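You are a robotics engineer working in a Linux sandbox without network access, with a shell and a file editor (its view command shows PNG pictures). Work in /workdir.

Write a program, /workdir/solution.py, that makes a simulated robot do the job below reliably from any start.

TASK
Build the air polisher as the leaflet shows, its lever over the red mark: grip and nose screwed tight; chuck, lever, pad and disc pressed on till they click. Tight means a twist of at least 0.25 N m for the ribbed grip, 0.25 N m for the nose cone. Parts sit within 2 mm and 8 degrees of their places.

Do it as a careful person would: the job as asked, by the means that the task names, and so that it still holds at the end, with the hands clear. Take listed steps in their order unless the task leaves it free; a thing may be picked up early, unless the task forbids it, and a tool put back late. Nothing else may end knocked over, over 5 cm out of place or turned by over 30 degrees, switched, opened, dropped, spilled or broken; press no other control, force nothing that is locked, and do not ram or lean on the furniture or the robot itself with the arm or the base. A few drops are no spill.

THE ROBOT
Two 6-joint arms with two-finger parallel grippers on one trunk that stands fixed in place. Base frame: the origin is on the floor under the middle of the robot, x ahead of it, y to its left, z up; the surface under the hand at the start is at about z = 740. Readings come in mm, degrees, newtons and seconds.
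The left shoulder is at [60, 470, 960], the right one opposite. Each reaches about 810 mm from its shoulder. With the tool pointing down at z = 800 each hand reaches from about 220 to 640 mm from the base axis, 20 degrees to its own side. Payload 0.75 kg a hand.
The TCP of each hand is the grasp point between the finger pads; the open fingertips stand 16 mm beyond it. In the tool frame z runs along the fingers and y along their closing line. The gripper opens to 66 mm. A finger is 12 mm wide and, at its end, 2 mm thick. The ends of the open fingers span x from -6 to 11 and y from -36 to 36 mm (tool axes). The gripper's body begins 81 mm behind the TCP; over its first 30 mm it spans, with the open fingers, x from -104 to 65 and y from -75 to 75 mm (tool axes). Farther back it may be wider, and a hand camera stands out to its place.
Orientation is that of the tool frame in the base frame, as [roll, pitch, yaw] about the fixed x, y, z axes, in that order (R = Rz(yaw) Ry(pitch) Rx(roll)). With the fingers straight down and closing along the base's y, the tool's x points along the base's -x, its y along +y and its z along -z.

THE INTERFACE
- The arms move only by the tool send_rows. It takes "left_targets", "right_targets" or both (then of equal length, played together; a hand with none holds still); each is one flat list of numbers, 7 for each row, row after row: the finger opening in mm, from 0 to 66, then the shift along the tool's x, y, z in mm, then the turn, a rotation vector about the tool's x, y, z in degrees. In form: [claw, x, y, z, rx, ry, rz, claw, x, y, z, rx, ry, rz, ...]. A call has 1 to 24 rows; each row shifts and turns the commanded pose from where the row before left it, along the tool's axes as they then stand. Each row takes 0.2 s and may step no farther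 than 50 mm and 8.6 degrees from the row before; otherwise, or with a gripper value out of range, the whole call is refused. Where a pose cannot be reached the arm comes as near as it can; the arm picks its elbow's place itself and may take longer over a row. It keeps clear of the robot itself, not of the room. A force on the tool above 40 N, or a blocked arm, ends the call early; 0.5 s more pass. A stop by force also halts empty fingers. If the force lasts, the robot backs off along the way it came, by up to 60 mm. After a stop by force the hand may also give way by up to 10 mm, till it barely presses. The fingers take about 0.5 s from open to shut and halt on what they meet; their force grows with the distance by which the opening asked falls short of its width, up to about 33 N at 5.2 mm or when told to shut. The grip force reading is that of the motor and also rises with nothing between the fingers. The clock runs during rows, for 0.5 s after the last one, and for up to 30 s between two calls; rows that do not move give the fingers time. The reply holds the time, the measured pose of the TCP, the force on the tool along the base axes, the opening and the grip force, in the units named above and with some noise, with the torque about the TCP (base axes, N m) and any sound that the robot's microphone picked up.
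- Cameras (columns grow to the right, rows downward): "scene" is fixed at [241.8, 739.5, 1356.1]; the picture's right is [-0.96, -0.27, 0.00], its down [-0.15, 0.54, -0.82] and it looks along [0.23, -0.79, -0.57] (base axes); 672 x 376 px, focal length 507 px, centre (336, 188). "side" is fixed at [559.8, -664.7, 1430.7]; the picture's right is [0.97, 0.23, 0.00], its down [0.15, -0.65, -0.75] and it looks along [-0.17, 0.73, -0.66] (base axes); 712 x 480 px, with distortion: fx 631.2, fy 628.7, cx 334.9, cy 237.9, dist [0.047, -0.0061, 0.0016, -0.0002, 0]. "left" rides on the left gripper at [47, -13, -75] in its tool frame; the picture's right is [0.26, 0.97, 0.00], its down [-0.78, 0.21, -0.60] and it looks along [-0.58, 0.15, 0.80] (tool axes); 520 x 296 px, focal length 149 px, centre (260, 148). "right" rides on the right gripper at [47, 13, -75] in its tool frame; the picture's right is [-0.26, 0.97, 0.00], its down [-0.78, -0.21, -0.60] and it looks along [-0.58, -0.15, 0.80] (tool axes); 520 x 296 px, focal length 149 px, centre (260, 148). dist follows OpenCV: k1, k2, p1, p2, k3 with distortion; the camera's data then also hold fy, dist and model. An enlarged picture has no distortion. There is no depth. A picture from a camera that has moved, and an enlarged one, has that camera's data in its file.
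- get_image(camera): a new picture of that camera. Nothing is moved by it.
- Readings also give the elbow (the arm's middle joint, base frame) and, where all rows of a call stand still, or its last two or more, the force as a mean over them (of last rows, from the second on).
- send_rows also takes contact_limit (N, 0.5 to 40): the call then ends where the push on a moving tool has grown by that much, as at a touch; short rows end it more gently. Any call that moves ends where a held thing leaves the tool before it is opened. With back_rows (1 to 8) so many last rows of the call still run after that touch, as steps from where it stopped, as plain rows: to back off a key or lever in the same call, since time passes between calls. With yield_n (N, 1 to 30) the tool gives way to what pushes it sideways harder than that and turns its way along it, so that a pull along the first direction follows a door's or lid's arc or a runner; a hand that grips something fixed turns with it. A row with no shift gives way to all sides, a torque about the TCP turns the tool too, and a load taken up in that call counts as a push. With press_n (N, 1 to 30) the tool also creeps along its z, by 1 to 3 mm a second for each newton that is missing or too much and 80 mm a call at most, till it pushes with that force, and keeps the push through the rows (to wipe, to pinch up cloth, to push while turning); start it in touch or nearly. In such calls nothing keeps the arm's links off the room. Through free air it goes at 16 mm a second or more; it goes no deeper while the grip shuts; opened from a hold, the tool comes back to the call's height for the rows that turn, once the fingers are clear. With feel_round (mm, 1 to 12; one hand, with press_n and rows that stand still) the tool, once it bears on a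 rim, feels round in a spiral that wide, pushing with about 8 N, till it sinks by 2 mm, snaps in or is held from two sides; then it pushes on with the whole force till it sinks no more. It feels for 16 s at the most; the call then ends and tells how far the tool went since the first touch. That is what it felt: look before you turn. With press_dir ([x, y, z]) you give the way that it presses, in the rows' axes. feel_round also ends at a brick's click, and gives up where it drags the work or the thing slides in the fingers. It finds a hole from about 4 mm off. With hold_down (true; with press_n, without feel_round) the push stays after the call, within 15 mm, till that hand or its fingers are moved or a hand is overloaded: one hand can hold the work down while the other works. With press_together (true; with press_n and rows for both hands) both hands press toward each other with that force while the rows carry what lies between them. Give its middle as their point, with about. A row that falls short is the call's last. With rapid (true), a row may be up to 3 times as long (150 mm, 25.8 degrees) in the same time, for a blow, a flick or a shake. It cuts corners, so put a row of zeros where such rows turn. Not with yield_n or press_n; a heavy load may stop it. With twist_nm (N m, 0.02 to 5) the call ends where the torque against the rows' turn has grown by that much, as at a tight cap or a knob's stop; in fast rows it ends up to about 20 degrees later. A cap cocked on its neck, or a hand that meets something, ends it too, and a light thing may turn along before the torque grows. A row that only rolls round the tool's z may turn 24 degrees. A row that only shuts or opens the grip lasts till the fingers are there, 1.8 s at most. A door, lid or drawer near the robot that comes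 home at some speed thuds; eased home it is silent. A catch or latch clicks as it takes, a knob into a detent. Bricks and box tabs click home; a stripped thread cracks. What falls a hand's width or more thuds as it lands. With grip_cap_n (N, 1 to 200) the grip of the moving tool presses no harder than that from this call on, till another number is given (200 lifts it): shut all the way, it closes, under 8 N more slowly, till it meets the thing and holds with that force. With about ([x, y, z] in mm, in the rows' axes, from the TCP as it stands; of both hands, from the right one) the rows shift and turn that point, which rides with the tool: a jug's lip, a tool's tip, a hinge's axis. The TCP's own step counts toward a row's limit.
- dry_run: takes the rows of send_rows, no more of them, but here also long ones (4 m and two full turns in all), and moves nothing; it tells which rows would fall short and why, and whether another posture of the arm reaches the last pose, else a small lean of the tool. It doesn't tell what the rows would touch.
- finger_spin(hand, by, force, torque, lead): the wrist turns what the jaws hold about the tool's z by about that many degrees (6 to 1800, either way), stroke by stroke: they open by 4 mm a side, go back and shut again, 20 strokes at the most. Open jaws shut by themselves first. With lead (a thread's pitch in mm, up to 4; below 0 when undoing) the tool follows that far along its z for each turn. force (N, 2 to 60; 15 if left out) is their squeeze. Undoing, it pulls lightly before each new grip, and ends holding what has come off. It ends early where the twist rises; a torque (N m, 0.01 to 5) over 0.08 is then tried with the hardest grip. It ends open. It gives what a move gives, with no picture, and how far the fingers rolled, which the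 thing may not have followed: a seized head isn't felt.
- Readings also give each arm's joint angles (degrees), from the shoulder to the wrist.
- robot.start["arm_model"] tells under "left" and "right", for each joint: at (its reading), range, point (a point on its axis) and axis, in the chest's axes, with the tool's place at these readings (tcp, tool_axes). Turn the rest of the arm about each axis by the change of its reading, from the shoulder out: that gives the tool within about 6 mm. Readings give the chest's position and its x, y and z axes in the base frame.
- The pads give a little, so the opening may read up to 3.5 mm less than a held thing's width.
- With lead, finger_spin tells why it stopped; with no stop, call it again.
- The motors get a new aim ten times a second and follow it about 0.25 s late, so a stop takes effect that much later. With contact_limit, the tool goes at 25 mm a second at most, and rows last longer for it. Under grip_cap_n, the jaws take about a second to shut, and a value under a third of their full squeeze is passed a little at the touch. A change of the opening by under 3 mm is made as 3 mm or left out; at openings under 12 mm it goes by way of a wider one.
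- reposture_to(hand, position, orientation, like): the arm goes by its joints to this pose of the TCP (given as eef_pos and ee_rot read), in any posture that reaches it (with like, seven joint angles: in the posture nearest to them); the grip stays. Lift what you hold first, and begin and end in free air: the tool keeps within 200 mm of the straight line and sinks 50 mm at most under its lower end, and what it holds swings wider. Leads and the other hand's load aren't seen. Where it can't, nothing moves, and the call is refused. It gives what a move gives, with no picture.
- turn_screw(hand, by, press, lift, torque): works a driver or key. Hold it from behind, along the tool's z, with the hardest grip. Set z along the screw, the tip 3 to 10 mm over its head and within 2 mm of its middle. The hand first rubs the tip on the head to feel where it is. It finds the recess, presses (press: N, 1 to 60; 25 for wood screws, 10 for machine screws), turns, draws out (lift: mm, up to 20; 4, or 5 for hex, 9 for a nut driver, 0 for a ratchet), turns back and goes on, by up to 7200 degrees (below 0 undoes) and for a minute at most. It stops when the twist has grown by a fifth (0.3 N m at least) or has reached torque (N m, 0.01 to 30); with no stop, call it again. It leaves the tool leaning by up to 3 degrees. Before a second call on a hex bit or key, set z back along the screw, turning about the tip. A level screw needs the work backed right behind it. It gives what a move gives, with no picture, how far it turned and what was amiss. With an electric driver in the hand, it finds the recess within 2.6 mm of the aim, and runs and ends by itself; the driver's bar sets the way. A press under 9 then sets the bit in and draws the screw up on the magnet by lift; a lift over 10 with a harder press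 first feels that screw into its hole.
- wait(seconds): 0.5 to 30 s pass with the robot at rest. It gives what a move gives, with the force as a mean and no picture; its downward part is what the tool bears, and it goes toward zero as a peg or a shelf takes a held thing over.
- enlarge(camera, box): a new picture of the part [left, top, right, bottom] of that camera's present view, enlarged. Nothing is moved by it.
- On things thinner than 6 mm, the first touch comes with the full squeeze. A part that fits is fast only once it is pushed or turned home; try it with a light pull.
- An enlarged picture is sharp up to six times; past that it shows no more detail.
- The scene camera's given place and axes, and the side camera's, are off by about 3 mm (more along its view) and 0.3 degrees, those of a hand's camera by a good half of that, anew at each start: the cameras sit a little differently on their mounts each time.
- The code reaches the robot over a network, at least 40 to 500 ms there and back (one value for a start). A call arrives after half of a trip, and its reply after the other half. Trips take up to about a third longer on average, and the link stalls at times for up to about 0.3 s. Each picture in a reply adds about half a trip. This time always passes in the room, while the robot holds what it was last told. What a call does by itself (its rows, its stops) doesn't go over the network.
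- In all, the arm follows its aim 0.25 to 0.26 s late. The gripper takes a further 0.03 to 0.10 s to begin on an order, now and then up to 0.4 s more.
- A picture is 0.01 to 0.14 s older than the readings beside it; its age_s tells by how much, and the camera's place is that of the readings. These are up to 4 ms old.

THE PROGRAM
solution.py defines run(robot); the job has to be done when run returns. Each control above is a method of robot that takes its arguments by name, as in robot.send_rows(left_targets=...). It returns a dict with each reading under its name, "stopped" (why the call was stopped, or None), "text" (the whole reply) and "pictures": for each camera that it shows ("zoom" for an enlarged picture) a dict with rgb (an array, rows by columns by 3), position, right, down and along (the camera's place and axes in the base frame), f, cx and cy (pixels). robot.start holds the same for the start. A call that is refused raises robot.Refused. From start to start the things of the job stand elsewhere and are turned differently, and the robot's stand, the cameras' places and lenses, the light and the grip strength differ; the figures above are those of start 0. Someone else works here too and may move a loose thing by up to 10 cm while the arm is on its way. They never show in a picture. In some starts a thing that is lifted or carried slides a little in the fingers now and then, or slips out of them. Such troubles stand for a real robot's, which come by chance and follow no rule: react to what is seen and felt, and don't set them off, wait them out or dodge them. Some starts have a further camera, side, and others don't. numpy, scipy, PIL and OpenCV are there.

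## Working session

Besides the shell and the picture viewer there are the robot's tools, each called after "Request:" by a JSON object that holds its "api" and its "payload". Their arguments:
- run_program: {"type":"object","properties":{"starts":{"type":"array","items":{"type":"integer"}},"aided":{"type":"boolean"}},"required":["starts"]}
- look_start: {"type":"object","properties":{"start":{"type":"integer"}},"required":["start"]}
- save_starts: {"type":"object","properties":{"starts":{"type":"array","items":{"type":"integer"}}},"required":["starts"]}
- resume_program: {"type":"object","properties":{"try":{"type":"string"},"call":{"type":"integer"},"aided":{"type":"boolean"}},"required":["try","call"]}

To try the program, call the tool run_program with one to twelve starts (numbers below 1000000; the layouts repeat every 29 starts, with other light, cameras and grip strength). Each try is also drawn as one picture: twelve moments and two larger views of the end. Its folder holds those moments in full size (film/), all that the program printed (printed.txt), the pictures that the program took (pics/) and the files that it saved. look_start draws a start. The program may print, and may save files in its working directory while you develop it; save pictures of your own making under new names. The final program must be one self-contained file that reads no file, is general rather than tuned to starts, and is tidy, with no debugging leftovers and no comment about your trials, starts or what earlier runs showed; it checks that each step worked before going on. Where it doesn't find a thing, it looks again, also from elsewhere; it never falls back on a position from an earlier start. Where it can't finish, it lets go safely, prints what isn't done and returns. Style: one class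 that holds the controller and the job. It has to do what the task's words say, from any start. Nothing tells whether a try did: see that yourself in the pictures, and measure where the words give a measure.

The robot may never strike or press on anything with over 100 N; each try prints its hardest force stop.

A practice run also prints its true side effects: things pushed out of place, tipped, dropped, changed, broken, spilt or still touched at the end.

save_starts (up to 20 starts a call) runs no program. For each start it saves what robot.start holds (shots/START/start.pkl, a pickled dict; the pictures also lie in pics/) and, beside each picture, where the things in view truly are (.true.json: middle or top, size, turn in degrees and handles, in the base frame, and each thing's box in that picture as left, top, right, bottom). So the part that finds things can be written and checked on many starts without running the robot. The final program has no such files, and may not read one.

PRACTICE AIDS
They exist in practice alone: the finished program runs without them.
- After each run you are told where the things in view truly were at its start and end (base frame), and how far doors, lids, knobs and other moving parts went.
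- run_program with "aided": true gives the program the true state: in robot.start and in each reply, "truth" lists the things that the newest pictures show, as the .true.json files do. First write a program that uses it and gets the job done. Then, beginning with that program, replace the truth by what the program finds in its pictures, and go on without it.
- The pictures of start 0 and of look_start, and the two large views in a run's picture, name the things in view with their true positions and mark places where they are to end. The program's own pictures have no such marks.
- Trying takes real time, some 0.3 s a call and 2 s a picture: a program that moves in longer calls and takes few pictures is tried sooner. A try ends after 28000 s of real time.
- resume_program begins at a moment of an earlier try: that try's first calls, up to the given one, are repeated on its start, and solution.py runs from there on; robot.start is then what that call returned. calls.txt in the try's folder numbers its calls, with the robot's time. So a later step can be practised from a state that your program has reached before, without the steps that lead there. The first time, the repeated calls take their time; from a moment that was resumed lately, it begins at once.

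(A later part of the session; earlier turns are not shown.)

```bash
cd /workdir && sed -n 441,880p src/g_robot.py
```

```text
                misses[..., 2] *= 1 + 0.7 * (misses[..., 2] < 0)
                best = np.argmin((misses ** 2).sum(axis=2).mean(axis=1) + 0.002 * ((shifts - last) ** 2).sum(axis=1))
                shift = shifts[best]
            moved = outcomes[best]
            aims.append(shifted(arm.aim, shift))
        self.send(arm, aims, **options)
        if free:
            self.learn_lags(arm, before, np.sign(arm.angles - before))

    def settle(self, arm, point, goal, tolerance, depth=1.0, tries=8, free=True):
        """Steers till a point of the tool is near its goal, sideways and in depth. Gives the gap that is left."""
        aim = goal
        for attempt in range(tries + 1):
            gap = goal - carry(world(arm.tool), point)
            side = np.linalg.norm(gap - gap[2] * self.slant(arm, point))
            good = side < tolerance * (1 + attempt / 8) and abs(gap[2]) < depth * (1 + attempt / 16)
            if free and attempt >= 2 and np.linalg.norm(gap + aim - goal) > 9:
                raise RuntimeError(f"something holds the {arm.hand} hand back")
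            if good or attempt == tries:
                return np.linalg.norm(gap)
            aim = goal + 5 * self.slant(arm, point) * (gap[2] > depth and attempt < tries - 2)
            self.steer(arm, point, aim, free=free)

    def lower(self, arm, point, goal, near=0.7):
        """Steers a point of the tool down to a goal in short stages. Gives up where something bears it."""
        owed = 0.0
        while owed < 6:
            height = carry(world(arm.tool), point)[2] - goal[2]
            if height < near:
                return True
            wanted = min(height + 0.5, 9 - owed)
            self.steer(arm, point, goal + UP * (height - wanted), free=False)
            made = height - carry(world(arm.tool), point)[2] + goal[2]
            owed = max(0.0, owed * (0.4 if made > 1.5 else 1) + wanted - made)
        return False

    def grip(self, arm, claw, squeeze=None):
        arm.claw = claw
        self.send(arm, [arm.aim], grip_cap_n=squeeze or 200)

    def rest(self, arm):
        """Sets the command so that no joint pushes or creeps."""
        self.forget_turn(arm)
        self.send(arm, ramp(arm.aim, self.aim_at(arm, arm.angles, 0), 5.0))

    def other(self, arm):
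        return self.arms["left" if arm.hand == "right" else "right"]

    def bearing(self, arm, point):
        return np.arctan2(*(point - arm.shoulder)[1::-1])

    def posture(self, arm, place):
        """The joint readings for a pose, with the wrist bent its usual way; None where it is out of reach."""
        wrist = carry(place, WRIST) - arm.shoulder
        if np.linalg.norm(wrist) > REACH + 0.5:
            return None
        angles, miss = self.angles_for(arm, place, np.array([-np.arctan2(wrist[1], wrist[0]), 25 * DEG, 95 * DEG, 0, 40 * DEG, 0]))
        if wrap(angles[4]) < 0:
            angles, miss = self.angles_for(arm, place, angles * (1, 1, 1, 1, -1, 1) + (0, 0, 0, np.pi, 0, np.pi))
        angles[3:] = wrap(angles[3:])
        low, high = arm.chain.limits.T
        usual = angles[4] > LEAST_BEND and abs(angles[3]) < 115 * DEG
        return angles if miss < 0.5 and usual and (low + 3 * DEG < angles).all() and (angles < high - 3 * DEG).all() else None

    def strain(self, arm, place):
        """How awkward a pose is for an arm; infinite where it is out of reach."""
        angles = self.posture(arm, place)
        if angles is None:
            return np.inf
        limits = np.exp(1 - np.abs(angles - arm.chain.limits.T).min() / (4 * DEG))
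        return (np.exp((np.linalg.norm(carry(place, WRIST) - arm.shoulder) - 585) / 10) + (0.25 / np.sin(angles[4])) ** 2
                + (angles[3] / (60 * DEG)) ** 2 + (angles[5] / (90 * DEG)) ** 2 + 4 * limits)

    def ceiling(self, start, end, radius):
        """The height of the tallest thing that stands near the way between two poses."""
        held = [arm.held for arm in self.arms.values()]
        return max([TABLE + 40] + [top_of(thing) for thing in self.known() if not among(thing, held)
                                   and distance_to(middle(thing)[:2], start[:2, 3], end[:2, 3]) < radius])

    def underside(self, arm, place):
        """The lowest height of a hand and its load at a pose."""
        load = [] if arm.held is None else [carry(arm.held.local, arm.held.form.skin)]
        return carry(place, np.concatenate([hand_points(arm.width), *load]))[:, 2].min()

    def raised(self, arm, place, height):
        """A pose lifted till hand and load are over a height, and drawn in as far as the arm's reach asks."""
        place = shifted(place, UP * max(0, height - self.underside(arm, place)))
        wrist = carry(place, WRIST) - arm.shoulder
        beyond = np.hypot(*wrist[:2]) - np.sqrt(max(REACH ** 2 - wrist[2] ** 2, 0))
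        return shifted(place, -max(0, beyond) * unit(wrist * (1, 1, 0)))

    def sweep(self, arm, target, height):
        """Moves to a far pose joint by joint, with hand and load over a height."""
        first, last = arm.angles, self.posture(arm, target)
        if last is None:
            raise RuntimeError(f"a place is out of the {arm.hand} arm's reach")
        span = max(np.linalg.norm(target[:3, 3] - world(arm.tool)[:3, 3]) / 30, np.abs(last - first).max() / (6 * DEG))
        poses = [arm.base.local @ forward(arm.chain, first + share * (last - first) + arm.offsets)[0] @ arm.play
                 for share in eased(int(1.5 * span) + 2)]
        self.trace(arm, [self.raised(arm, place, height) for place in poses])

    def travel(self, arm, target, height=0.0):
        """Moves to a pose over everything that stands on the table, and over a given height."""
        start = world(arm.tool)
        height = max(height, self.ceiling(start, target, 130) + 18)
        if self.underside(arm, start) < height - 3:
            self.glide(arm, self.raised(arm, start, height))
        self.sweep(arm, self.raised(arm, target, height), height - 4)
        if self.underside(arm, target) < height:
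            self.glide(arm, self.raised(arm, target, 0))

    def stand_by(self, arm, target):
        arm.claw = OPEN
        if difference(world(arm.tool), target, 14, 8) > 1:
            self.travel(arm, target)

    def park(self, arm, beyond=0.0):
        """Takes a free hand back to its own side, and well beyond a given y."""
        out = np.clip(arm.side * beyond, 0, 300)
        self.stand_by(arm, pose((300 + out / 4, arm.side * (210 + out), 980), leaning(-arm.side * 10 * DEG, 25 * DEG)))

    def watch(self, arm, point, back=135, swerve=0.0):
        """Sets a free hand where its camera sees a point."""
        azimuth = self.bearing(arm, point) + swerve
        for lean in (28, 14, 0, -14):
            target = self.raised(arm, pose(point - back * heading(azimuth) + UP * 75, leaning(azimuth, lean * DEG)), TABLE + 118)
            target = self.raised(arm, target, self.ceiling(target, target, 110) + 12)
            if self.posture(arm, target) is not None:
                break
        self.stand_by(arm, target)

    def watch_beside(self, arm, point, back, azimuth):
        """The same, well off the azimuth from which the other hand works."""
        apart = arm.side * (azimuth - self.bearing(arm, point))
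        self.watch(arm, point, back, -arm.side * np.clip(85 * DEG - apart, 0, 35 * DEG))

    def draw_back(self, arm):
        """Opens the jaws a little, takes them up and back from what was between them, and opens them wide."""
        self.grip(arm, min(OPEN, max(arm.claw, arm.width + 16 * (arm.claw == 0))))
        self.glide(arm, self.raised(arm, shifted(world(arm.tool), UP * 28 - 22 * heading(azimuth_of(world(arm.tool)))), 0), pace=8)
        self.grip(arm, OPEN)

    # ------------------------------------------------------------ finding a part that has strayed

    def echo(self, views, part):
        """How well the views bear a part out when it is slid on by its length, as print and long edges would."""
        place, scores = part.local, []
        for way in (-1, 1):
            part.local = place @ pose(UP * way * size_of(part.form))
            edges = np.concatenate([agreement(visible_edges(view, [part], self.covers(view))) for view in views])
            scores.append(edges.sum() / (len(edges) + 10))
        part.local = place
        return max(scores)

    def suspects(self, arm, part, spot, lift):
        """Poses in which a part may be lying near a spot, lift mm over the floor, by the edges that nothing else accounts for."""
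        views, found, picked = self.both_look(arm, spot, 260), [], []
        for hand in SIDES:
            self.loosen(self.things[hand + " board"], spread((2, 2, 0), (0, 0, 1)))
        for view in views:
            self.refit([view], self.known(), view.camera.parent, spread(4, 1), 0.3)
        for view in views:
            blank_out(view, self.known(), [each for each in self.covers(view) if not each.name.endswith("board")], spot[2])
        before = self.memory()
        for rest in resting_poses(part.form, STEPS[part.name].flat, part.kind in EVEN):
            for guess in scan(views, part, [part], spot, 125, AROUND, 5, shifted(rest, UP * lift), self.floor_at):
                part.local = guess
                self.doubt(part, level_spread(part, 3, 7))
                outcome = self.weigh(views, [part], seek=False)
                merit = outcome.mean * min(1, outcome.count / 80) - self.echo(views, part)
                found.append((merit - np.linalg.norm(middle(part) - spot) / 2000, part.local))
                self.recall(before)
        for _, guess in sorted(found, key=lambda pair: -pair[0]):
            if sum(np.linalg.norm(carry(guess - each, middle_of(part.form))) < 25 for each in picked) < 3:
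                picked.append(guess)
        return picked[:7]

    def inspect(self, arm, part, guesses):
        """Fits a lost part to close views of both hands, from guesses that lie near each other."""
        centres = [carry(guess, middle_of(part.form)) for guess in guesses]
        views = self.both_look(arm, np.mean(centres, axis=0), 45 + size_of(part.form) + np.ptp(centres, axis=0).max())
        for view in views:
            blank_out(view, self.known(), self.hands_in(view), TABLE)
        part.local, before, outcomes = guesses[0], self.memory(), []
        for order, shift, angle in ((1, (4, 4, 1), (2, 2, 7)), (1, 4, (9, 9, 7)), (-1, 7, 14), (1, 7, 14)):
            self.recall(before)
            outcomes.append(self.pick_guess(views[::order], part, guesses, level_spread(part, shift, angle), seek=True))
            outcomes[-1].evidence -= 0.05 * outcomes[-1].count * max(0, self.sinking(part) - 1.5)
            if len(outcomes) > 1:
                guesses = [world(part)]
                if max(outcome.score for outcome in outcomes) < SEEN:
                    break
        outcome = self.adopt(outcomes)
        if outcome.least > FAINT and (STEPS[part.name].keyed or part.kind == "rotor"):
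            outcome = self.see_spin(views, part, spread(1.5, (3, 3, 10)))
        echo = max(0, self.echo(views, part) - 0.1)
        outcome.mean, outcome.evidence = outcome.mean - echo, outcome.evidence - echo * outcome.count
        return outcome

    def see_spin(self, views, part, cov):
        """Fits a part from all the turns about its axis that look much alike."""
        angles = (0, np.pi)[:1 + (part.kind == "lever")] if STEPS[part.name].flat else AROUND[::3]
        return self.pick_guess(views, part, [world(part) @ pose(yaw=angle) for angle in angles], cov)

    def seek(self, part):
        """Finds a part that has been moved or has fallen: from several sides, farther out, and last by faint signs.

        A place where it has been seen twice already, without being got hold of, is passed over.
        """
        last, self.sightings = world(part), self.sightings or [middle(part)]
        latest, first = (place * (1, 1, 0) + UP * (TABLE + 8) for place in (middle(part), self.sightings[0]))
        falls = [shifted(last, -UP * drop) for drop in np.arange(0, skin_of(part)[:, 2].min() - TABLE + 5, 8)][::-1]
        ring = [first + 150 * heading(angle) for angle in AROUND[::10] + self.chance.uniform(0, np.pi)]
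        spots = [latest, first, first, *sorted(ring, key=lambda spot: np.linalg.norm(spot - (480, 0, TABLE))), latest, first, first]
        self.hand_over(part, None, LEVEL)
        for index, (spot, (swerve, lift)) in enumerate(zip(spots, cycle([(0, 0), (30, BOARD_TOP), (-30, 8)]))):
            arm = self.arms["left" if spot[1] > 0 else "right"]
            self.park(self.other(arm))
            self.watch(arm, spot + UP * 100, self.chance.uniform(80, 120), swerve * DEG)
            self.watch(self.other(arm), spot + UP * 100, self.chance.uniform(200, 240))
            groups = [[guess] for guess in self.suspects(arm, part, spot, lift * (index % 9 < 3))]
            before, outcomes = self.memory(), []
            for guesses in groups + [falls[k:k + 5] for k in range(0, len(falls) * (index % 9 < 3), 5)]:
                outcome = self.inspect(arm, part, guesses)
                missed = sum(np.linalg.norm(middle(part) - place) < 12 for place in self.sightings[1:])
                if outcome.mean > SEEN + 0.08 * (index < 9) and outcome.least > FAINT and outcome.count > 60 and missed < 2:
                    outcomes.append(outcome)
                self.recall(before)
            if outcomes:
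                self.adopt(outcomes)
                self.sightings.append(middle(part))
                part.lost, part.strayed = False, True
                return self.park(self.other(arm))
        part.local, self.sightings = last, self.sightings[:1]
        raise RuntimeError(f"the {part.name} is not to be seen")

    def follow_board(self, arm, part):
        """Makes sure of the board that a missing part should stand on. Tells whether the part has moved with it."""
        board = lineage(part)[-1]
        if board.kind != "board":
            return False
        self.watch(arm, world(board)[:3, 3] + UP * 130, 110)
        view = self.look(arm, world(board)[:3, 3], 320)
        if self.refit([view], self.standing_on(board, part), board, spread((5, 5, 0), (0, 0, 3)), 0.3) < SEEN:
            self.locate(view, board, world(board)[:3, 3], 120)
        return self.see_part(arm, part, 130)

    # ------------------------------------------------------------ taking a part

    def seat_of(self, plan):
        return world(self.things[plan.base]) @ plan.seat

    def upright(self, hold, grasp):
        """How a held part is to be turned when it is put in."""
        seat = self.seat_of(hold)
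        if not hold.keyed:
            return pose(yaw=self.bearing(hold.arm, seat[:3, 3]) - azimuth_of(grasp))
        return pose(yaw=yaw_of(seat) + np.pi * (hold.name.startswith("vane") and grasp[0, 2] < 0))

    def seat_strain(self, hold, grasp=None):
        grasp = hold.grasp if grasp is None else grasp
        return self.strain(hold.arm, shifted(self.upright(hold, grasp), self.seat_of(hold)[:3, 3]) @ grasp)

    def sinking(self, part):
        """How far a part seems to lie under the floor."""
        return max(0, self.floor_at(skin_of(part)).min() - skin_of(part)[:, 2].min())

    def off_floor(self, holds, part):
        """Those holds that come at a part from above, each made so shallow that the fingertips spare the floor."""
        place, error = world(part), min(4, self.sinking(part)) * (part.parent is None)
        for hold in holds:
            axes, point = place[:3, :3] @ hold.grasp[:3, :3], carry(place, hold.held_at)
            if axes[2, 2] > -0.63 or abs(axes[2, 1]) > 0.55:
                continue
            floor = max(self.floor_at(point + axes[:, 1] * side * (hold.opening / 2 + 4)) for side in (-1, 0, 1)) - error
            tips = point[2] + ((CORNERS - hold.spot) @ axes[2]).min() - abs(axes[2, 1]) * hold.opening / 2
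            spot = hold.spot - axes[2] * (1, 0, 1) * max(0, floor + np.clip(point[2] - floor - 3.2, -0.7, 1.5) - tips)
            turned = np.hypot(*(axes[:2, 1] - heading(self.bearing(hold.arm, point) + np.pi / 2)[:2]))
            across = min(0, hold.arm.side * point[1]) / 70
            cost = hold.cost + across ** 2 + (axes[2, 1] / 0.15) ** 2 + turned ** 2 / 2
            if spot[2] < 14.6 and abs(spot[0] - 3.2) < 4:
                yield hold_of(hold, hold.grasp[:3, :3], cost=cost + max(0, spot[2] - 12.5), spot=spot)

    def meeting(self, hold, grasp):
        """How the other hand can take a part from a spare hold, with the place where they meet; None if it cannot."""
        giver, taker = hold.arm, self.other(hold.arm)
        hand = carry(grasp, np.unique(np.concatenate([hand_points(hold.width), hand_points(hold.opening)]), axis=0))
        hand = hand[np.linalg.norm(hand[:, :2], axis=1) < 170]
        places = [pose((330 + 25 * hold.troubles, giver.side * y, 1030), yaw=yaw) for y, yaw in product((-30, 50), AROUND[::2])]
        places = [(place, max(self.strain(giver, place @ grasp @ pose(UP * -back)) for back in (0, 90))) for place in places
                  if giver.side * (place @ grasp)[1, 2] < 0.3]
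        takes = [take for take in usual_holds(STEPS[hold.name], taker) if take.room == ROOMS[0] and take.grasp[2, 2] > -0.87]
        takes = [(take, cost + np.exp(2 - gap / 2)) for take in takes
                 if (shut := hand_gap(carry(inverse(take.grasp), hand), take.width)) > 1 and (cost := self.seat_strain(take)) < 20
                 and (gap := min(shut, clearance(take.grasp, take.opening, hand))) > 1]
        pairs = [SimpleNamespace(**{**vars(take), "place": place, "cost": take.cost + first + second + (turned / 0.7) ** 2})
                 for (place, first), (take, second) in product(places, takes)
                 if abs(turned := wrap(azimuth_of(place @ take.grasp) - self.bearing(taker, place[:3, 3]))) < 70 * DEG]
        return cheapest(pairs, lambda pair: self.strain(taker, pair.place @ pair.grasp))

    def obstacles(self, part):
        """Points of what stands around a part."""
        points, centre = np.concatenate([skin_of(thing) for thing in self.known(part)]), middle(part)
        near = (np.linalg.norm(points[:, :2] - centre[:2], axis=1) < 200) & (points[:, 2] > self.floor_at(centre) + 2)
        return np.vstack([points[near & (not among(part, self.stack()))], centre - (300, 0, 100)])

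    def risk(self, arm, tool, opening, points):
        """What speaks against bringing a hand down to a pose: strain, things in its way, and having failed there before."""
        cost = self.strain(arm, tool)
        if cost == np.inf or self.posture(arm, self.raised(arm, shifted(tool, UP * 90), 0)) is None:
            return np.inf
        gap = clearance(tool, opening, points)
        cost += sum(10 * np.exp(-difference(tried, tool, 15, 25) ** 2) for tried in self.tried)
        return cost + np.exp(2 - gap / 2) if gap > -2 else np.inf

    def choose_hold(self, plan):
        """The arm and the hold that suit both ends of a part's way best; else one from which to pass it on, or to move it."""
        part = self.things[plan.name]
        place, points = world(part), self.obstacles(part)

        def risk(hold):
            return self.risk(hold.arm, place @ hold.grasp, hold.opening, points)

        holds = [hold for arm in self.arms.values() for hold in self.off_floor(usual_holds(plan, arm), part)]
        best = cheapest(holds, lambda hold: cost + 2 * self.seat_strain(hold) if (cost := risk(hold)) < np.inf else cost)
        if best is not None and best.cost <= 40:
            return best
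        holds = [hold for arm in self.arms.values()
                 for hold in self.off_floor(spare_holds(plan, arm, place) + lengthwise_holds(plan, arm, part.form), part)
                 if hand_gap(carry(inverse(hold.grasp), part.form.skin), hold.width + 6) > 1]
        ranked = sorted(((cost, hold) for hold in holds if (cost := hold.cost + risk(hold)) < np.inf), key=lambda pair: pair[0])
        for cost, hold in ranked[:30]:
            if (best is None or cost < best.cost - 20) and self.meeting(hold, hold.grasp):
                return hold
        return best or next((hold for _, hold in ranked), None)

    def drag(self, part):
        """Slides a part that the jaws cannot get round toward open room, with the shut fingertips on top of it."""
        points, skin, centre = self.obstacles(part), skin_of(part), middle(part)
        heights = skin[:, 2] - np.linalg.norm((skin - centre)[:, :2], axis=1) / 5
        top, gaps = skin[heights > heights.max() - 0.8].mean(axis=0), cKDTree(points[:, :2]).query

        def room(moved):
            return min(20, gaps(moved[:, :2])[0].min()) - 40 * np.mean(self.floor_at(moved) > self.floor_at(centre))

        way = max(map(heading, AROUND[::2]),
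                  key=lambda way: room(skin + way * 12) + room(skin + way * 35) + 3 * way @ unit((400, 0, top[2]) - top))
        turns = [leaning(azimuth * DEG, lean * DEG) for azimuth, lean in product(range(-110, 111, 10), range(10, 61, 10))]
        places = [(arm, pose(top - axes @ HEEL, axes)) for arm in self.arms.values() for axes in turns]
        cost, arm, place = min(((self.risk(arm, place, 0, points), arm, place) for arm, place in places), key=lambda each: each[0])
        if cost == np.inf or part.parent is not None:
            raise RuntimeError(f"the {part.name} is out of reach")
        self.tried.append(place)
        self.park(self.other(arm), centre[1])
        self.grip(arm, 0.0)
        self.travel(arm, self.raised(arm, place, top[2] + 20))
        self.see_part(arm, part, 100)
        self.settle(arm, HEEL, top + middle(part) - centre - 1.5 * way + UP, 0.6, 1.0)
        self.send(arm, ramp(arm.aim, shifted(arm.aim, way * 45), 3.0, hold=7), press_n=1.5, press_dir=(-arm.aim[2, :3]).tolist())
        self.send(arm, ramp(arm.aim, shifted(arm.aim, UP * 25), 8.0))
        self.restate(arm)
        self.hand_over(part, None, LEVEL, shifted(world(part), way * 30))
        part.lost, self.sightings = True, []
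        self.grip(arm, OPEN)

    def see_part(self, arm, part, span):
        """Looks at a part that stands by itself, with what is around it."""
        view = self.look(arm, middle(part), span)
        if part.parent is not None:
            self.fit(view, self.standing_on(lineage(part)[-1], part))
        return self.refit([view], [part], part, level_spread(part, (4, 4, 0.5), (1, 1, 5)), 0.3) >= SEEN

    def reach_for(self, plan):
        """Brings an open hand over a part, and follows the part if it has been moved."""
        part = self.things[plan.name]
        part.lost = part.lost or part.parent is None
        for _ in range(4):
            if part.lost:
                self.seek(part)
            hold, known = self.choose_hold(plan), world(part)
            if hold is None:
                self.drag(part)
                continue
            arm, other = hold.arm, self.other(hold.arm)
            if hold.passing or arm.side * known[1, 3] < 70 or np.linalg.norm((world(other.tool) - known)[:2, 3]) < 120:
                self.park(other, known[1, 3])
            arm.claw = OPEN
            self.tried.append(known @ hold.grasp)
            self.travel(arm, self.raised(arm, known @ hold.grasp, top_of(part) + 24))
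            if not among(part, self.stack()):
                self.loosen(lineage(part)[-1], level_spread(lineage(part)[-1], (1, 1, 0), (0, 0, 0.5)))
            self.loosen(part, level_spread(part, (1.5, 1.5, 0), (0.3, 0.3, 2)))
            part.lost = not (self.see_part(arm, part, 150) or self.follow_board(arm, part))
            if not part.lost and np.linalg.norm((world(arm.tool) - world(part) @ hold.grasp)[:2, 3]) < 20:
                return hold
        raise RuntimeError(f"the {plan.name} is not where it was seen")

    def grips(self, hold):
        soft = hold.squeeze and hold.width > 20
        return max(0.7, hold.width - (10 if soft else 5)) < hold.arm.width < hold.width + 2

    def close_on(self, hold):
        """Takes a part in the jaws."""
        arm, part = hold.arm, self.things[hold.name]
        arm.claw, narrow = hold.opening, hold.room < ROOMS[0]
        self.glide(arm, self.raised(arm, shifted(world(part) @ hold.grasp, UP * (9 + 12 * narrow)), 0))
        if not self.see_part(arm, part, 40 + size_of(part.form) * 0.8):
            raise RuntimeError(f"the {hold.name} is not where it was seen")
        if narrow:
            self.settle(arm, hold.spot, carry(world(part), hold.held_at) + UP * 14, 1.0, 2.0)
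        self.settle(arm, hold.spot, carry(world(part), hold.held_at) + UP * 3, 1.0, 2.0)
        if self.settle(arm, hold.spot, carry(world(part), hold.held_at), 0.5, 0.9, tries=4 if hold.passing else 8) > 4:
            raise RuntimeError(f"the jaws do not get round the {hold.name}")
        self.grip(arm, 0.0, hold.squeeze)
        if not self.grips(hold):
            raise RuntimeError(f"the {hold.name} is not well in the jaws")

    def take_up(self, hold):
        """Makes the part in the jaws ride with the hand."""
        arm, part = hold.arm, self.things[hold.name]
        local = inverse(world(arm.tool)) @ world(part)
        axes = turn(np.cross(local[:3, :3] @ np.rint(hold.grasp[:3, 1]), (0, 1, 0)) * hold.flat) @ local[:3, :3]
        part.parent, part.local = arm.tool, pose(carry(local, hold.held_at) * (1, 0, 1) - axes @ hold.held_at, axes)
        arm.held, arm.hold = part, hold
        self.doubt(part, self.slide(arm, (1, 0.3, 1), (1, 2.5, 1)))

    def slide(self, arm, shift, angle):
        """A covariance of the held part's pose, along the tool's axes and about the pads."""
        return spread(shift, angle, inverse(arm.held.local) @ pose(arm.hold.spot))

    def see_held(self, arm, views):
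        """Fits the held part, which may have slid in the jaws."""
        self.loosen(arm.held, self.slide(arm, (0.2, 0.05, 0.2), (0.15, 0.5, 0.15)))
        if self.refit(views, [arm.held], arm.held, self.slide(arm, (5, 0.3, 5), (1, 8, 1)), 0.42) < SEEN:
            raise RuntimeError(f"the {arm.held.name} is not to be seen in the jaws")
        if arm.held.strayed and arm.hold.keyed and len(views) > 1:
            arm.held.strayed = self.see_spin(views, arm.held, spread(0.5, (1, 1, 8))).least < SEEN

    def fetch(self, plan):
        hold = self.reach_for(plan)
```

```bash
cd /workdir && sed -n 881,1300p src/g_robot.py
```

```text
        arm, mounted = hold.arm, among(self.things[plan.name], self.stack())
        self.close_on(hold)
        self.take_up(hold)
        self.sightings = []
        if not mounted:
            self.steer(arm, hold.spot, carry(world(arm.tool), hold.spot) + UP * 18, free=False)
        return arm

    def pass_on(self, giver):
        """Sets a part upright in the air, for the other hand to take it as it should be held."""
        part, taker = giver.held, self.other(giver)
        self.park(taker)
        self.see_held(giver, [self.look(giver, middle(part), 40 + size_of(part.form))])
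        hold, local = self.meeting(giver.hold, inverse(part.local)), part.local
        if hold is None:
            self.put_down(giver)
            raise RuntimeError(f"the {part.name} cannot be passed on")
        self.travel(giver, hold.place @ inverse(local))
        self.travel(taker, self.raised(taker, world(part) @ hold.grasp, top_of(part) + 24), top_of(part) + 24)
        self.loosen(part, self.slide(giver, (1, 0.2, 1), (0.5, 3, 0.5)))
        self.loosen(taker.tool, spread(3, 0.7))
        self.see_held(giver, self.both_look(giver, middle(part), 50 + size_of(part.form)))
        if difference(local @ hold.grasp, part.local @ hold.grasp, 6, 12) > 1:
            raise RuntimeError(f"the {part.name} has slid in the jaws")
        self.close_on(hold)
        self.rest(giver)
        self.take_up(hold)
        giver.held = None
        self.grip(giver, giver.hold.opening)
        self.glide(giver, world(giver.tool) @ pose((0, 0, -90)), pace=10)
        away = (0, taker.side * 110, 0) + world(giver.tool)[:3, 2] * (40, 40, 0)
        self.glide(taker, self.raised(taker, shifted(world(taker.tool), away), 0))
        self.park(giver)
        return taker

    def put_down(self, arm):
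        """Lays the held part on a free spot of the table, near the middle and turned anew."""
        part, points = arm.held, np.concatenate([skin_of(thing)[:, :2] for thing in self.known(arm.held)])
        spots = [np.array([x, arm.side * y, TABLE + 10]) for x, y in product(range(300, 560, 20), range(0, 360, 20))]
        places = [pose(spot, leaning(self.bearing(arm, spot) + self.chance.uniform(-0.8, 0.8), 20 * DEG)) for spot in spots]
        place = max(places, key=lambda at: min(70, np.linalg.norm(points - at[:2, 3], axis=1).min())
                    - 5 * self.strain(arm, at) - abs(at[1, 3]) / 10)
        down = place[:3, 3] + UP * (self.floor_at(place[:3, 3]) + 1.5 - self.underside(arm, place))
        self.travel(arm, pose(down + UP * 10, place[:3, :3]))
        self.lower(arm, np.zeros(3), down)
        self.rest(arm)
        self.hand_over(part, None, LEVEL)
        arm.held, part.lost = None, True
        self.draw_back(arm)

    # ------------------------------------------------------------ putting a part in

    def observe(self, arm, point, span=60):
        """Looks with both hands at the assembly and at the part that one of them holds."""
        views = self.both_look(arm, point, span)
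        if 0 < max([self.refit([view], self.stack(), view.camera.parent, spread(4, 1), 0.3) for view in views]) < SEEN:
            raise RuntimeError("the assembly is not to be seen")
        if arm.held is not None:
            self.see_held(arm, views)
        return views

    def unsettle(self):
        """Allows for the play of the parts after they have been touched. Pin and rotor lean, but never far from upright."""
        plays = {"pin": (0.6, 0.6, 0.4), "tail": (0.15, 0.15, 0.8), "rotor": (0.5, 0.5, 1.0)}
        for thing in self.stack(self.things["fixture"]):
            keep = 0.75 if thing.kind in ("pin", "rotor") else 1.0
            upright = pose((*STEPS[thing.name].seat[:2, 3], thing.local[2, 3]), yaw=yaw_of(thing.local))
            thing.local = between(upright, thing.local, keep)
            self.loosen(thing, spread((0.1, 0.1, 0.05), plays.get(thing.kind, (0.15, 0.15, 0.4))), keep)

    def point_of(self, mate):
        return carry(world(self.things[mate[1]]), mate[2])

    def height_over(self, arm, mate):
        return carry(world(arm.held), mate[0]) - self.point_of(mate)

    def is_in(self, arm, mate):
        gap = self.height_over(arm, mate)
        return gap[2] < -1.6 and np.hypot(*gap[:2]) < 2.5 - 0.05 * gap[2]

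    def over(self, arm, mate, shift):
        """The tool's pose in which the held part is upright, and off a mate by a shift."""
        grasp = inverse(arm.held.local)
        upright = self.upright(arm.hold, grasp)
        return shifted(upright, self.point_of(mate) + shift - carry(upright, mate[0])) @ grasp

    def approach(self, arm, plan):
        """Brings the held part upright over its first mate, from over the assembly or from beside it."""
        mate, part, over = plan.mates[0], arm.held, partial(self.over, arm, plan.mates[0])
        clear = max(map(top_of, self.stack())) - self.point_of(mate)[2] if plan.aside is None else 0.0
        hover = over(UP * (clear + 22) + self.seat_of(plan)[:3, :3] @ (plan.aside or AXIS))
        moves = [partial(self.travel, arm, hover),
                 partial(self.watch_beside, self.other(arm), self.point_of(mate) + UP * clear / 3, 135, azimuth_of(hover))]
        for move in moves[::-1 if arm.side * world(arm.tool)[1, 3] > 50 else 1]:
            move()
        self.unsettle()
        self.loosen(part, self.slide(arm, (1.5, 0.2, 1.5), (0.5, 3, 0.5)))
        self.observe(arm, self.point_of(mate) + UP * (clear / 2 + 15), 125 + clear / 2)
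        if difference(world(arm.tool), over(0), np.inf, 20) > 1:
            raise RuntimeError(f"the {part.name} has turned in the jaws")
        for _ in range(3):
            self.glide(arm, over(UP * (clear + 7)), pace=6)
            self.observe(arm, self.point_of(mate) + UP * (clear + 6), 70)
            if difference(world(arm.tool), over(0), np.inf, 1.3) < 1:
                break

    def enter(self, arm, mate):
        """Aligns the held part over a mate and dips it in; where it lands on the rim, lifts it and tries again."""
        def own():
            return carry(arm.held.local, mate[0])

        if self.height_over(arm, mate)[2] > 12:
            self.lower(arm, own(), self.point_of(mate) + UP * 5, near=2.5)
            self.observe(arm, self.point_of(mate) + UP * 4, 60)
        for attempt in range(12):
            slant = self.slant(arm, own())
            hole = self.point_of(mate) + heading(2.4 * attempt) * 0.1 * attempt
            self.settle(arm, own(), hole + 2.6 * slant, 0.35, 1.2)
            owed = 0.0
            while owed < 4 and not self.is_in(arm, mate):
                self.steer(arm, own(), hole - 3.2 * slant, pace=1.3, free=False)
                owed += 1 if self.height_over(arm, mate)[2] > 0.9 else 2
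            if self.is_in(arm, mate):
                self.unsettle()
                self.observe(arm, self.point_of(mate), 60)
                if self.is_in(arm, mate):
                    return
            self.settle(arm, own(), hole + 5 * slant, 3, 2.0, free=False)
            self.unsettle()
            self.observe(arm, self.point_of(mate) + UP * 3, 55)
            if difference(world(arm.tool), self.over(arm, mate, 0), np.inf, 3.5) > 1:
                self.glide(arm, self.over(arm, mate, UP * 5), pace=4, free=False)
                self.observe(arm, self.point_of(mate) + UP * 3, 55)
        raise RuntimeError(f"the {arm.held.name} does not go onto the {mate[1]}")

    def insert(self, arm, plan):
        if self.is_in(arm, plan.mates[0]) and tilt_of(world(arm.held)) < 7 * DEG:
            self.watch_beside(self.other(arm), self.point_of(plan.mates[-1]), 135, azimuth_of(world(arm.tool)))
        else:
            self.approach(arm, plan)
        for mate in plan.mates:
            if not self.is_in(arm, mate):
                self.enter(arm, mate)
        origin = arm.held.local[:3, 3]
        self.lower(arm, origin, self.seat_of(plan)[:3, 3] + UP * plan.let_go)

    def release(self, arm, plan):
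        """Opens the jaws, draws back, and tells whether the part has come to rest in its place."""
        part, seat = arm.held, self.seat_of(plan)
        self.rest(arm)
        left = world(part) @ pose(yaw=np.pi * (part.kind == "vane" and world(part)[:3, 0] @ seat[:3, 0] < 0))
        arm.held, part.lost = None, True
        self.hand_over(part, None, LEVEL, left)
        self.draw_back(arm)
        if np.linalg.norm((left - seat)[:2, 3]) > 8:
            return False
        fallen = pose((*left[:2, 3], seat[2, 3]), yaw=yaw_of(left))
        self.unsettle()
        self.hand_over(part, self.things[plan.base], spread(0.1, 0.1), seat if part.kind == "vane" else fallen)
        part.lost = False
        views = self.both_look(arm, carry(fallen, (0, 0, part.form.skin[:, 2].max() - 10)), 80)
        for view in views:
            self.fit(view, self.stack(part))
        if part.kind == "vane" and self.is_sunk(plan, views):
            return True
        guesses = [between(fallen, left, share) for share in np.linspace(0, 1, int(max(0, left[2, 3] - seat[2, 3]) / 3) + 1)]
        if self.pick_guess(views, part, guesses, spread((0.6, 0.6, 1.0), (0.8, 0.8, 1.5)), seek=True).score < SEEN:
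            part.lost = True
            self.hand_over(part, None, LEVEL, left)
        return not part.lost and self.is_seated(plan)

    def is_sunk(self, plan, views):
        """Whether a vane's red shows in its slot, and not over it, against the grey of the rotor."""
        def reds(view, *axes):
            return [redness(view, carry(self.seat_of(plan), point)) for point in product(*axes)]

        greys = np.array([min(reds(view, (3, 17), (-7, 7), [40])) for view in views])
        inside = [max(reds(view, (-2, 0, 2), (-0.7, 0.7), [39])) for view in views] - greys
        over = [np.median(reds(view, (-2, 0, 2), [0], [45])) for view in views] - greys
        return inside.max() > 0.1 and over.min() < 0.05

    def is_seated(self, plan):
        off = inverse(self.seat_of(plan)) @ world(self.things[plan.name])
        proud = 2.0 if plan.pressed and not self.clicked else 0.0
        return (np.hypot(*off[:2, 3]) < 2.5 and -1.9 < off[2, 3] < 1.9 + proud and tilt_of(off) < 6 * DEG
                and (not plan.keyed or abs(yaw_of(off)) < 6 * DEG))

    # ------------------------------------------------------------ pressing

    def press(self, arm, point, limit):
        """Pushes straight down with a point of the tool, harder and harder, till something clicks."""
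        start, pull = world(arm.tool), np.zeros(3)
        for force in [*range(6, 25, 6), 28, 31, 34]:
            gap = carry(start, point) - carry(world(arm.tool), point)
            if self.clicked or force > limit or gap[2] > 7 or np.linalg.norm(self.reply[arm.hand + "_wrist_force"]) > 36:
                break
            pull = pull + gap * (0.7, 0.7, 0)
            bend = self.slope(arm, point).T @ UP * -force / STIFFNESS
            angles = self.angles_for(arm, shifted(start, pull - UP * gap[2]))[0]
            self.send(arm, ramp(arm.aim, self.aim_at(arm, angles + bend, np.clip(bend / (0.1 * DEG), -1, 1)), 4.0))
        self.rest(arm)

    def press_on_top(self, arm, plan):
        """Sets the fingertips on a part that stands in its place, and pushes it home."""
        part, (point, claw) = self.things[plan.name], plan.pressed
        axes = leaning(azimuth_of(world(arm.tool)), np.pi - tilt_of(world(arm.tool)))
        self.travel(arm, pose(carry(world(part), point) + UP * 14 - axes @ HEEL, axes))
        self.grip(arm, claw)
        self.observe(arm, carry(world(part), point), 80)
        top = carry(world(part), point)
        self.settle(arm, HEEL, top + 4 * self.slant(arm, HEEL), 0.6, 2.0)
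        self.lower(arm, HEEL, top)
        self.press(arm, HEEL, 40)
        self.draw_back(arm)

    def snap(self, arm, plan):
        """Presses the held part home: in the jaws as far as their friction allows, then from above."""
        part = arm.held
        self.press(arm, part.local[:3, 3], 0 if plan.squeeze else 18)
        seated = self.release(arm, plan)
        for _ in range(3):
            if seated and not self.clicked:
                self.press_on_top(arm, plan)
                self.loosen(part, spread((0.5, 0.5, 1.0), 1.0))
                self.unsettle()
                self.observe(arm, carry(world(part), plan.pressed[0]), 80)
                seated = self.is_seated(plan)
        return self.clicked

    # ------------------------------------------------------------ turning

    def swing(self, arm, centre, angle):
        """Turns the tool about an upright axis."""
        start, count = shifted(world(arm.tool), -centre), int(abs(angle) / (4 * DEG)) + 1
        self.trace(arm, [pose(centre, yaw=angle * (k + 1) / count) @ start for k in range(count)], free=False)

    def stroke_of(self, arm, plan, lean):
        """The azimuths between which the jaws can well be swung round a part in its seat."""
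        centre = carry(self.seat_of(plan), plan.held_at)
        ends = []
        for way in (1, -1):
            azimuth = self.bearing(arm, centre)
            for _ in range(10):
                axes = leaning(azimuth + way * 5 * DEG, lean)
                if self.strain(arm, pose(centre - axes @ plan.spot, axes)) > 3:
                    break
                azimuth += way * 5 * DEG
            ends.append(azimuth)
        return ends

    def wind(self, arm, plan, azimuth, lean, lift, pace, **options):
        """Swings the jaws round a part to an azimuth, lift mm higher than they would hold it in its seat."""
        start, centre = azimuth_of(world(arm.tool)), carry(self.seat_of(plan), plan.held_at + UP * lift)
        turns = [leaning(each, lean) for each in np.linspace(start, azimuth, int(abs(azimuth - start) / pace) + 2)[1:]]
        self.trace(arm, [pose(centre - axes @ plan.spot, axes) for axes in turns], **options)
        return start - azimuth_of(world(arm.tool))

    def twist_on(self, arm, plan):
        """The torque in N m that the hand reads about the axis of the assembly."""
        lever = (world(arm.tool)[:3, 3] - self.seat_of(plan)[:3, 3]) / 1000
        return self.reply[arm.hand + "_moment"][2] + np.cross(lever, self.reply[arm.hand + "_wrist_force"])[2]

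    def lift_of(self, plan):
        return (inverse(self.seat_of(plan)) @ world(self.things[plan.name]))[2, 3]

    def see_lift(self, arm, plan):
        """Looks how high a part stands that is being screwed on; it may have dropped onto its thread."""
        part = self.things[plan.name]
        self.unsettle()
        views = self.both_look(arm, carry(world(part), plan.held_at - UP * 10), 110)
        guesses = [shifted(world(part), -UP * drop) for drop in np.arange(0, max(self.lift_of(plan) - 2, 1), 3)]
        for view in views:
            self.fit(view, self.stack(part if len(guesses) > 1 else None))
        if len(guesses) > 1 and self.pick_guess(views, part, guesses, spread((0.4, 0.4, 1.2), 0.6), seek=True).score < SEEN:
            raise RuntimeError(f"the {plan.name} is not to be seen")
        return self.lift_of(plan)

    def screw(self, arm, plan):
        """Screws the held part down, stroke by stroke, till the twist has twice grown well past what is asked."""
        part, lean = arm.held, np.pi - tilt_of(world(arm.tool))
        first, last = self.stroke_of(arm, plan, lean)
        self.watch_beside(self.other(arm), carry(self.seat_of(plan), plan.held_at), 175, last)
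        lift, twists, stalls = self.lift_of(plan), [], 0
        for stroke in range(int(2400 * DEG / max(first - last, 20 * DEG))):
            azimuth, tight = azimuth_of(world(arm.tool)), False
            while azimuth > last and not tight:
                azimuth = max(last, azimuth - max(8 * DEG, (lift - 0.6) * np.pi / PITCH))
                turned = self.wind(arm, plan, azimuth, lean, lift - 1, 5 * DEG, free=False)
                twists.append(self.twist_on(arm, plan))
                tight = twists[-1] > np.median(twists[:6]) + TWIST
                lift = max(0.0, lift - PITCH * turned / (2 * np.pi))
            stalls = stalls + 1 if tight else 0
            self.rest(arm)
            self.grip(arm, OPEN)
            arm.held = None
            self.hand_over(part, self.things[plan.base], spread((0.3, 0.3, 0.6), 0.4), shifted(self.seat_of(plan), UP * lift))
            if stalls < 2:
                self.wind(arm, plan, (first + last) / 2 + 20 * DEG if stalls else first, lean, lift, 7 * DEG)
            if stalls or stroke % 3 == 0 or lift > 5.5:
                lift = self.see_lift(arm, plan)
            if stalls == 2:
                self.draw_back(arm)
                return self.is_seated(plan)
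            self.settle(arm, plan.spot, carry(self.seat_of(plan), plan.held_at + UP * lift), 1.5, 1.5, tries=4)
            self.grip(arm, 0.0)
            if not self.grips(arm.hold):
                raise RuntimeError(f"the {plan.name} is not in the jaws")
        raise RuntimeError(f"the {plan.name} does not get tight")

    def see_rotor(self, arm):
        """Finds how the rotor is turned, from its slots; it is taken to be within an eighth of a turn of what is known."""
        rotor = self.things["rotor"]
        self.unsettle()
        views = self.both_look(arm, carry(world(rotor), (0, 0, 44)), 60)
        for view in views:
            self.fit(view, [thing for thing in self.stack() if not among(rotor, lineage(thing))])
        centre, yaw = self.seat_of(STEPS["rotor"])[:3, 3], yaw_of(world(rotor))
        guesses = [pose(centre, yaw=yaw + angle * DEG) for angle in range(-40, 41, 10)]
        if self.pick_guess(views, rotor, guesses, spread(0.3, (0.7, 0.7, 5))).score < SEEN:
            raise RuntimeError("the rotor is not to be seen")

    def turn_rotor(self, plan):
        """Turns the rotor by its shaft, with a light grip, till a vane's slot is on the lever's side."""
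        rotor, tail, arm = self.things["rotor"], self.things["tail"], self.arms["right"]
        by_shaft = step("rotor", 8, PAD, (0, 0, 76), "tail", (0, 0, 39), [], squeeze=10)
        if len(self.standing_on(rotor)) == 1:
            for each in self.arms.values():
                self.watch(each, carry(world(rotor), (0, 0, 55)), 110)
            self.see_rotor(arm)
            yaw = yaw_of(rotor.local)
            self.hand_over(rotor, tail, spread(0.2, (0.4, 0.4, 1)), world(rotor) @ pose(yaw=wrap(yaw, np.pi / 2) - yaw))
        for _ in range(7):
            angle, top = wrap(-yaw_of(rotor.local @ plan.seat)), carry(world(rotor), by_shaft.held_at)
            if abs(angle) < (4 if plan.name == "vane 4" else 10) * DEG:
                self.watch(arm, carry(world(rotor), (0, 0, 40)))
                return True
            angle /= np.ceil(abs(angle) / (55 * DEG))
            axes = leaning(self.bearing(arm, top) - angle / 2, 32 * DEG)
            hold = hold_of(by_shaft, world(rotor)[:3, :3].T @ axes, arm=arm)
            self.watch(self.other(arm), carry(world(rotor), (0, 0, 50)), 150)
            arm.claw = hold.opening
            if np.linalg.norm(carry(world(arm.tool), hold.spot) - top) > 10:
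                self.travel(arm, shifted(world(rotor) @ hold.grasp, UP * 30))
            self.close_on(hold)
            gripped = azimuth_of(world(arm.tool))
            self.swing(arm, top, angle)
            self.rest(arm)
            rotor.local = rotor.local @ pose(yaw=azimuth_of(world(arm.tool)) - gripped)
            self.grip(arm, hold.opening)
            self.see_rotor(arm)
        return False

    # ------------------------------------------------------------ the job

    def holder(self):
        return next((arm for arm in self.arms.values() if arm.held is not None), None)

    def mount(self, plan):
        """One go at a part, from wherever an earlier go has left it. Tells whether it is done."""
        arm = self.holder()
        if arm is not None and not self.grips(arm.hold) and self.release(arm, plan) and not (plan.screwed or plan.pressed):
            return True
        arm = self.holder() or self.fetch(plan)
        if arm.hold.passing or self.seat_strain(arm.hold, inverse(arm.held.local)) == np.inf:
            arm = self.pass_on(arm)
        self.insert(arm, plan)
        return (self.screw if plan.screwed else self.snap if plan.pressed else self.release)(arm, plan)

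    def recover(self):
        """After a trouble: eases both arms, takes empty hands off what they were at, and gives up a hold that does not serve."""
        for arm in self.arms.values():
            self.forget_lags(arm)
            self.rest(arm)
        for arm in self.arms.values():
            if arm.held is None and arm.claw < OPEN:
                self.draw_back(arm)
            elif arm.held is not None and self.grips(arm.hold):
                arm.hold.troubles += 1
                if arm.hold.troubles > 2:
                    self.put_down(arm)

    def persist(self, name, action):
        """Tries a step till it has worked."""
        troubled, self.clicked, self.tried = False, False, []
        for _ in range(TRIES):
            try:
                if troubled:
                    self.recover()
                troubled = False
                if action():
                    return True
            except (RuntimeError, ValueError) as trouble:
                print(f"{name}: {trouble}; trying again")
                troubled = True
        return False

    def stages(self):
        yield "finding the parts", self.survey
        for name, plan in STEPS.items():
            if plan.base == "rotor":
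                yield f"turning the slot for {name}", partial(self.turn_rotor, plan)
            yield name, partial(self.mount, plan)

    def withdraw(self):
        """Lays down what is still held and takes both hands clear."""
        if self.holder() is not None:
            self.put_down(self.holder())
        for arm in self.arms.values():
            self.park(arm)
        return True

    def build(self):
        undone = [name for name, _ in dropwhile(lambda stage: self.persist(*stage), self.stages())]
        if not self.persist("taking the hands clear", self.withdraw):
            undone.append("taking the hands clear")
        print("Not done: " + ", ".join(undone) if undone else "The polisher is built.")


def run(robot):
    Polisher(robot).build()
```

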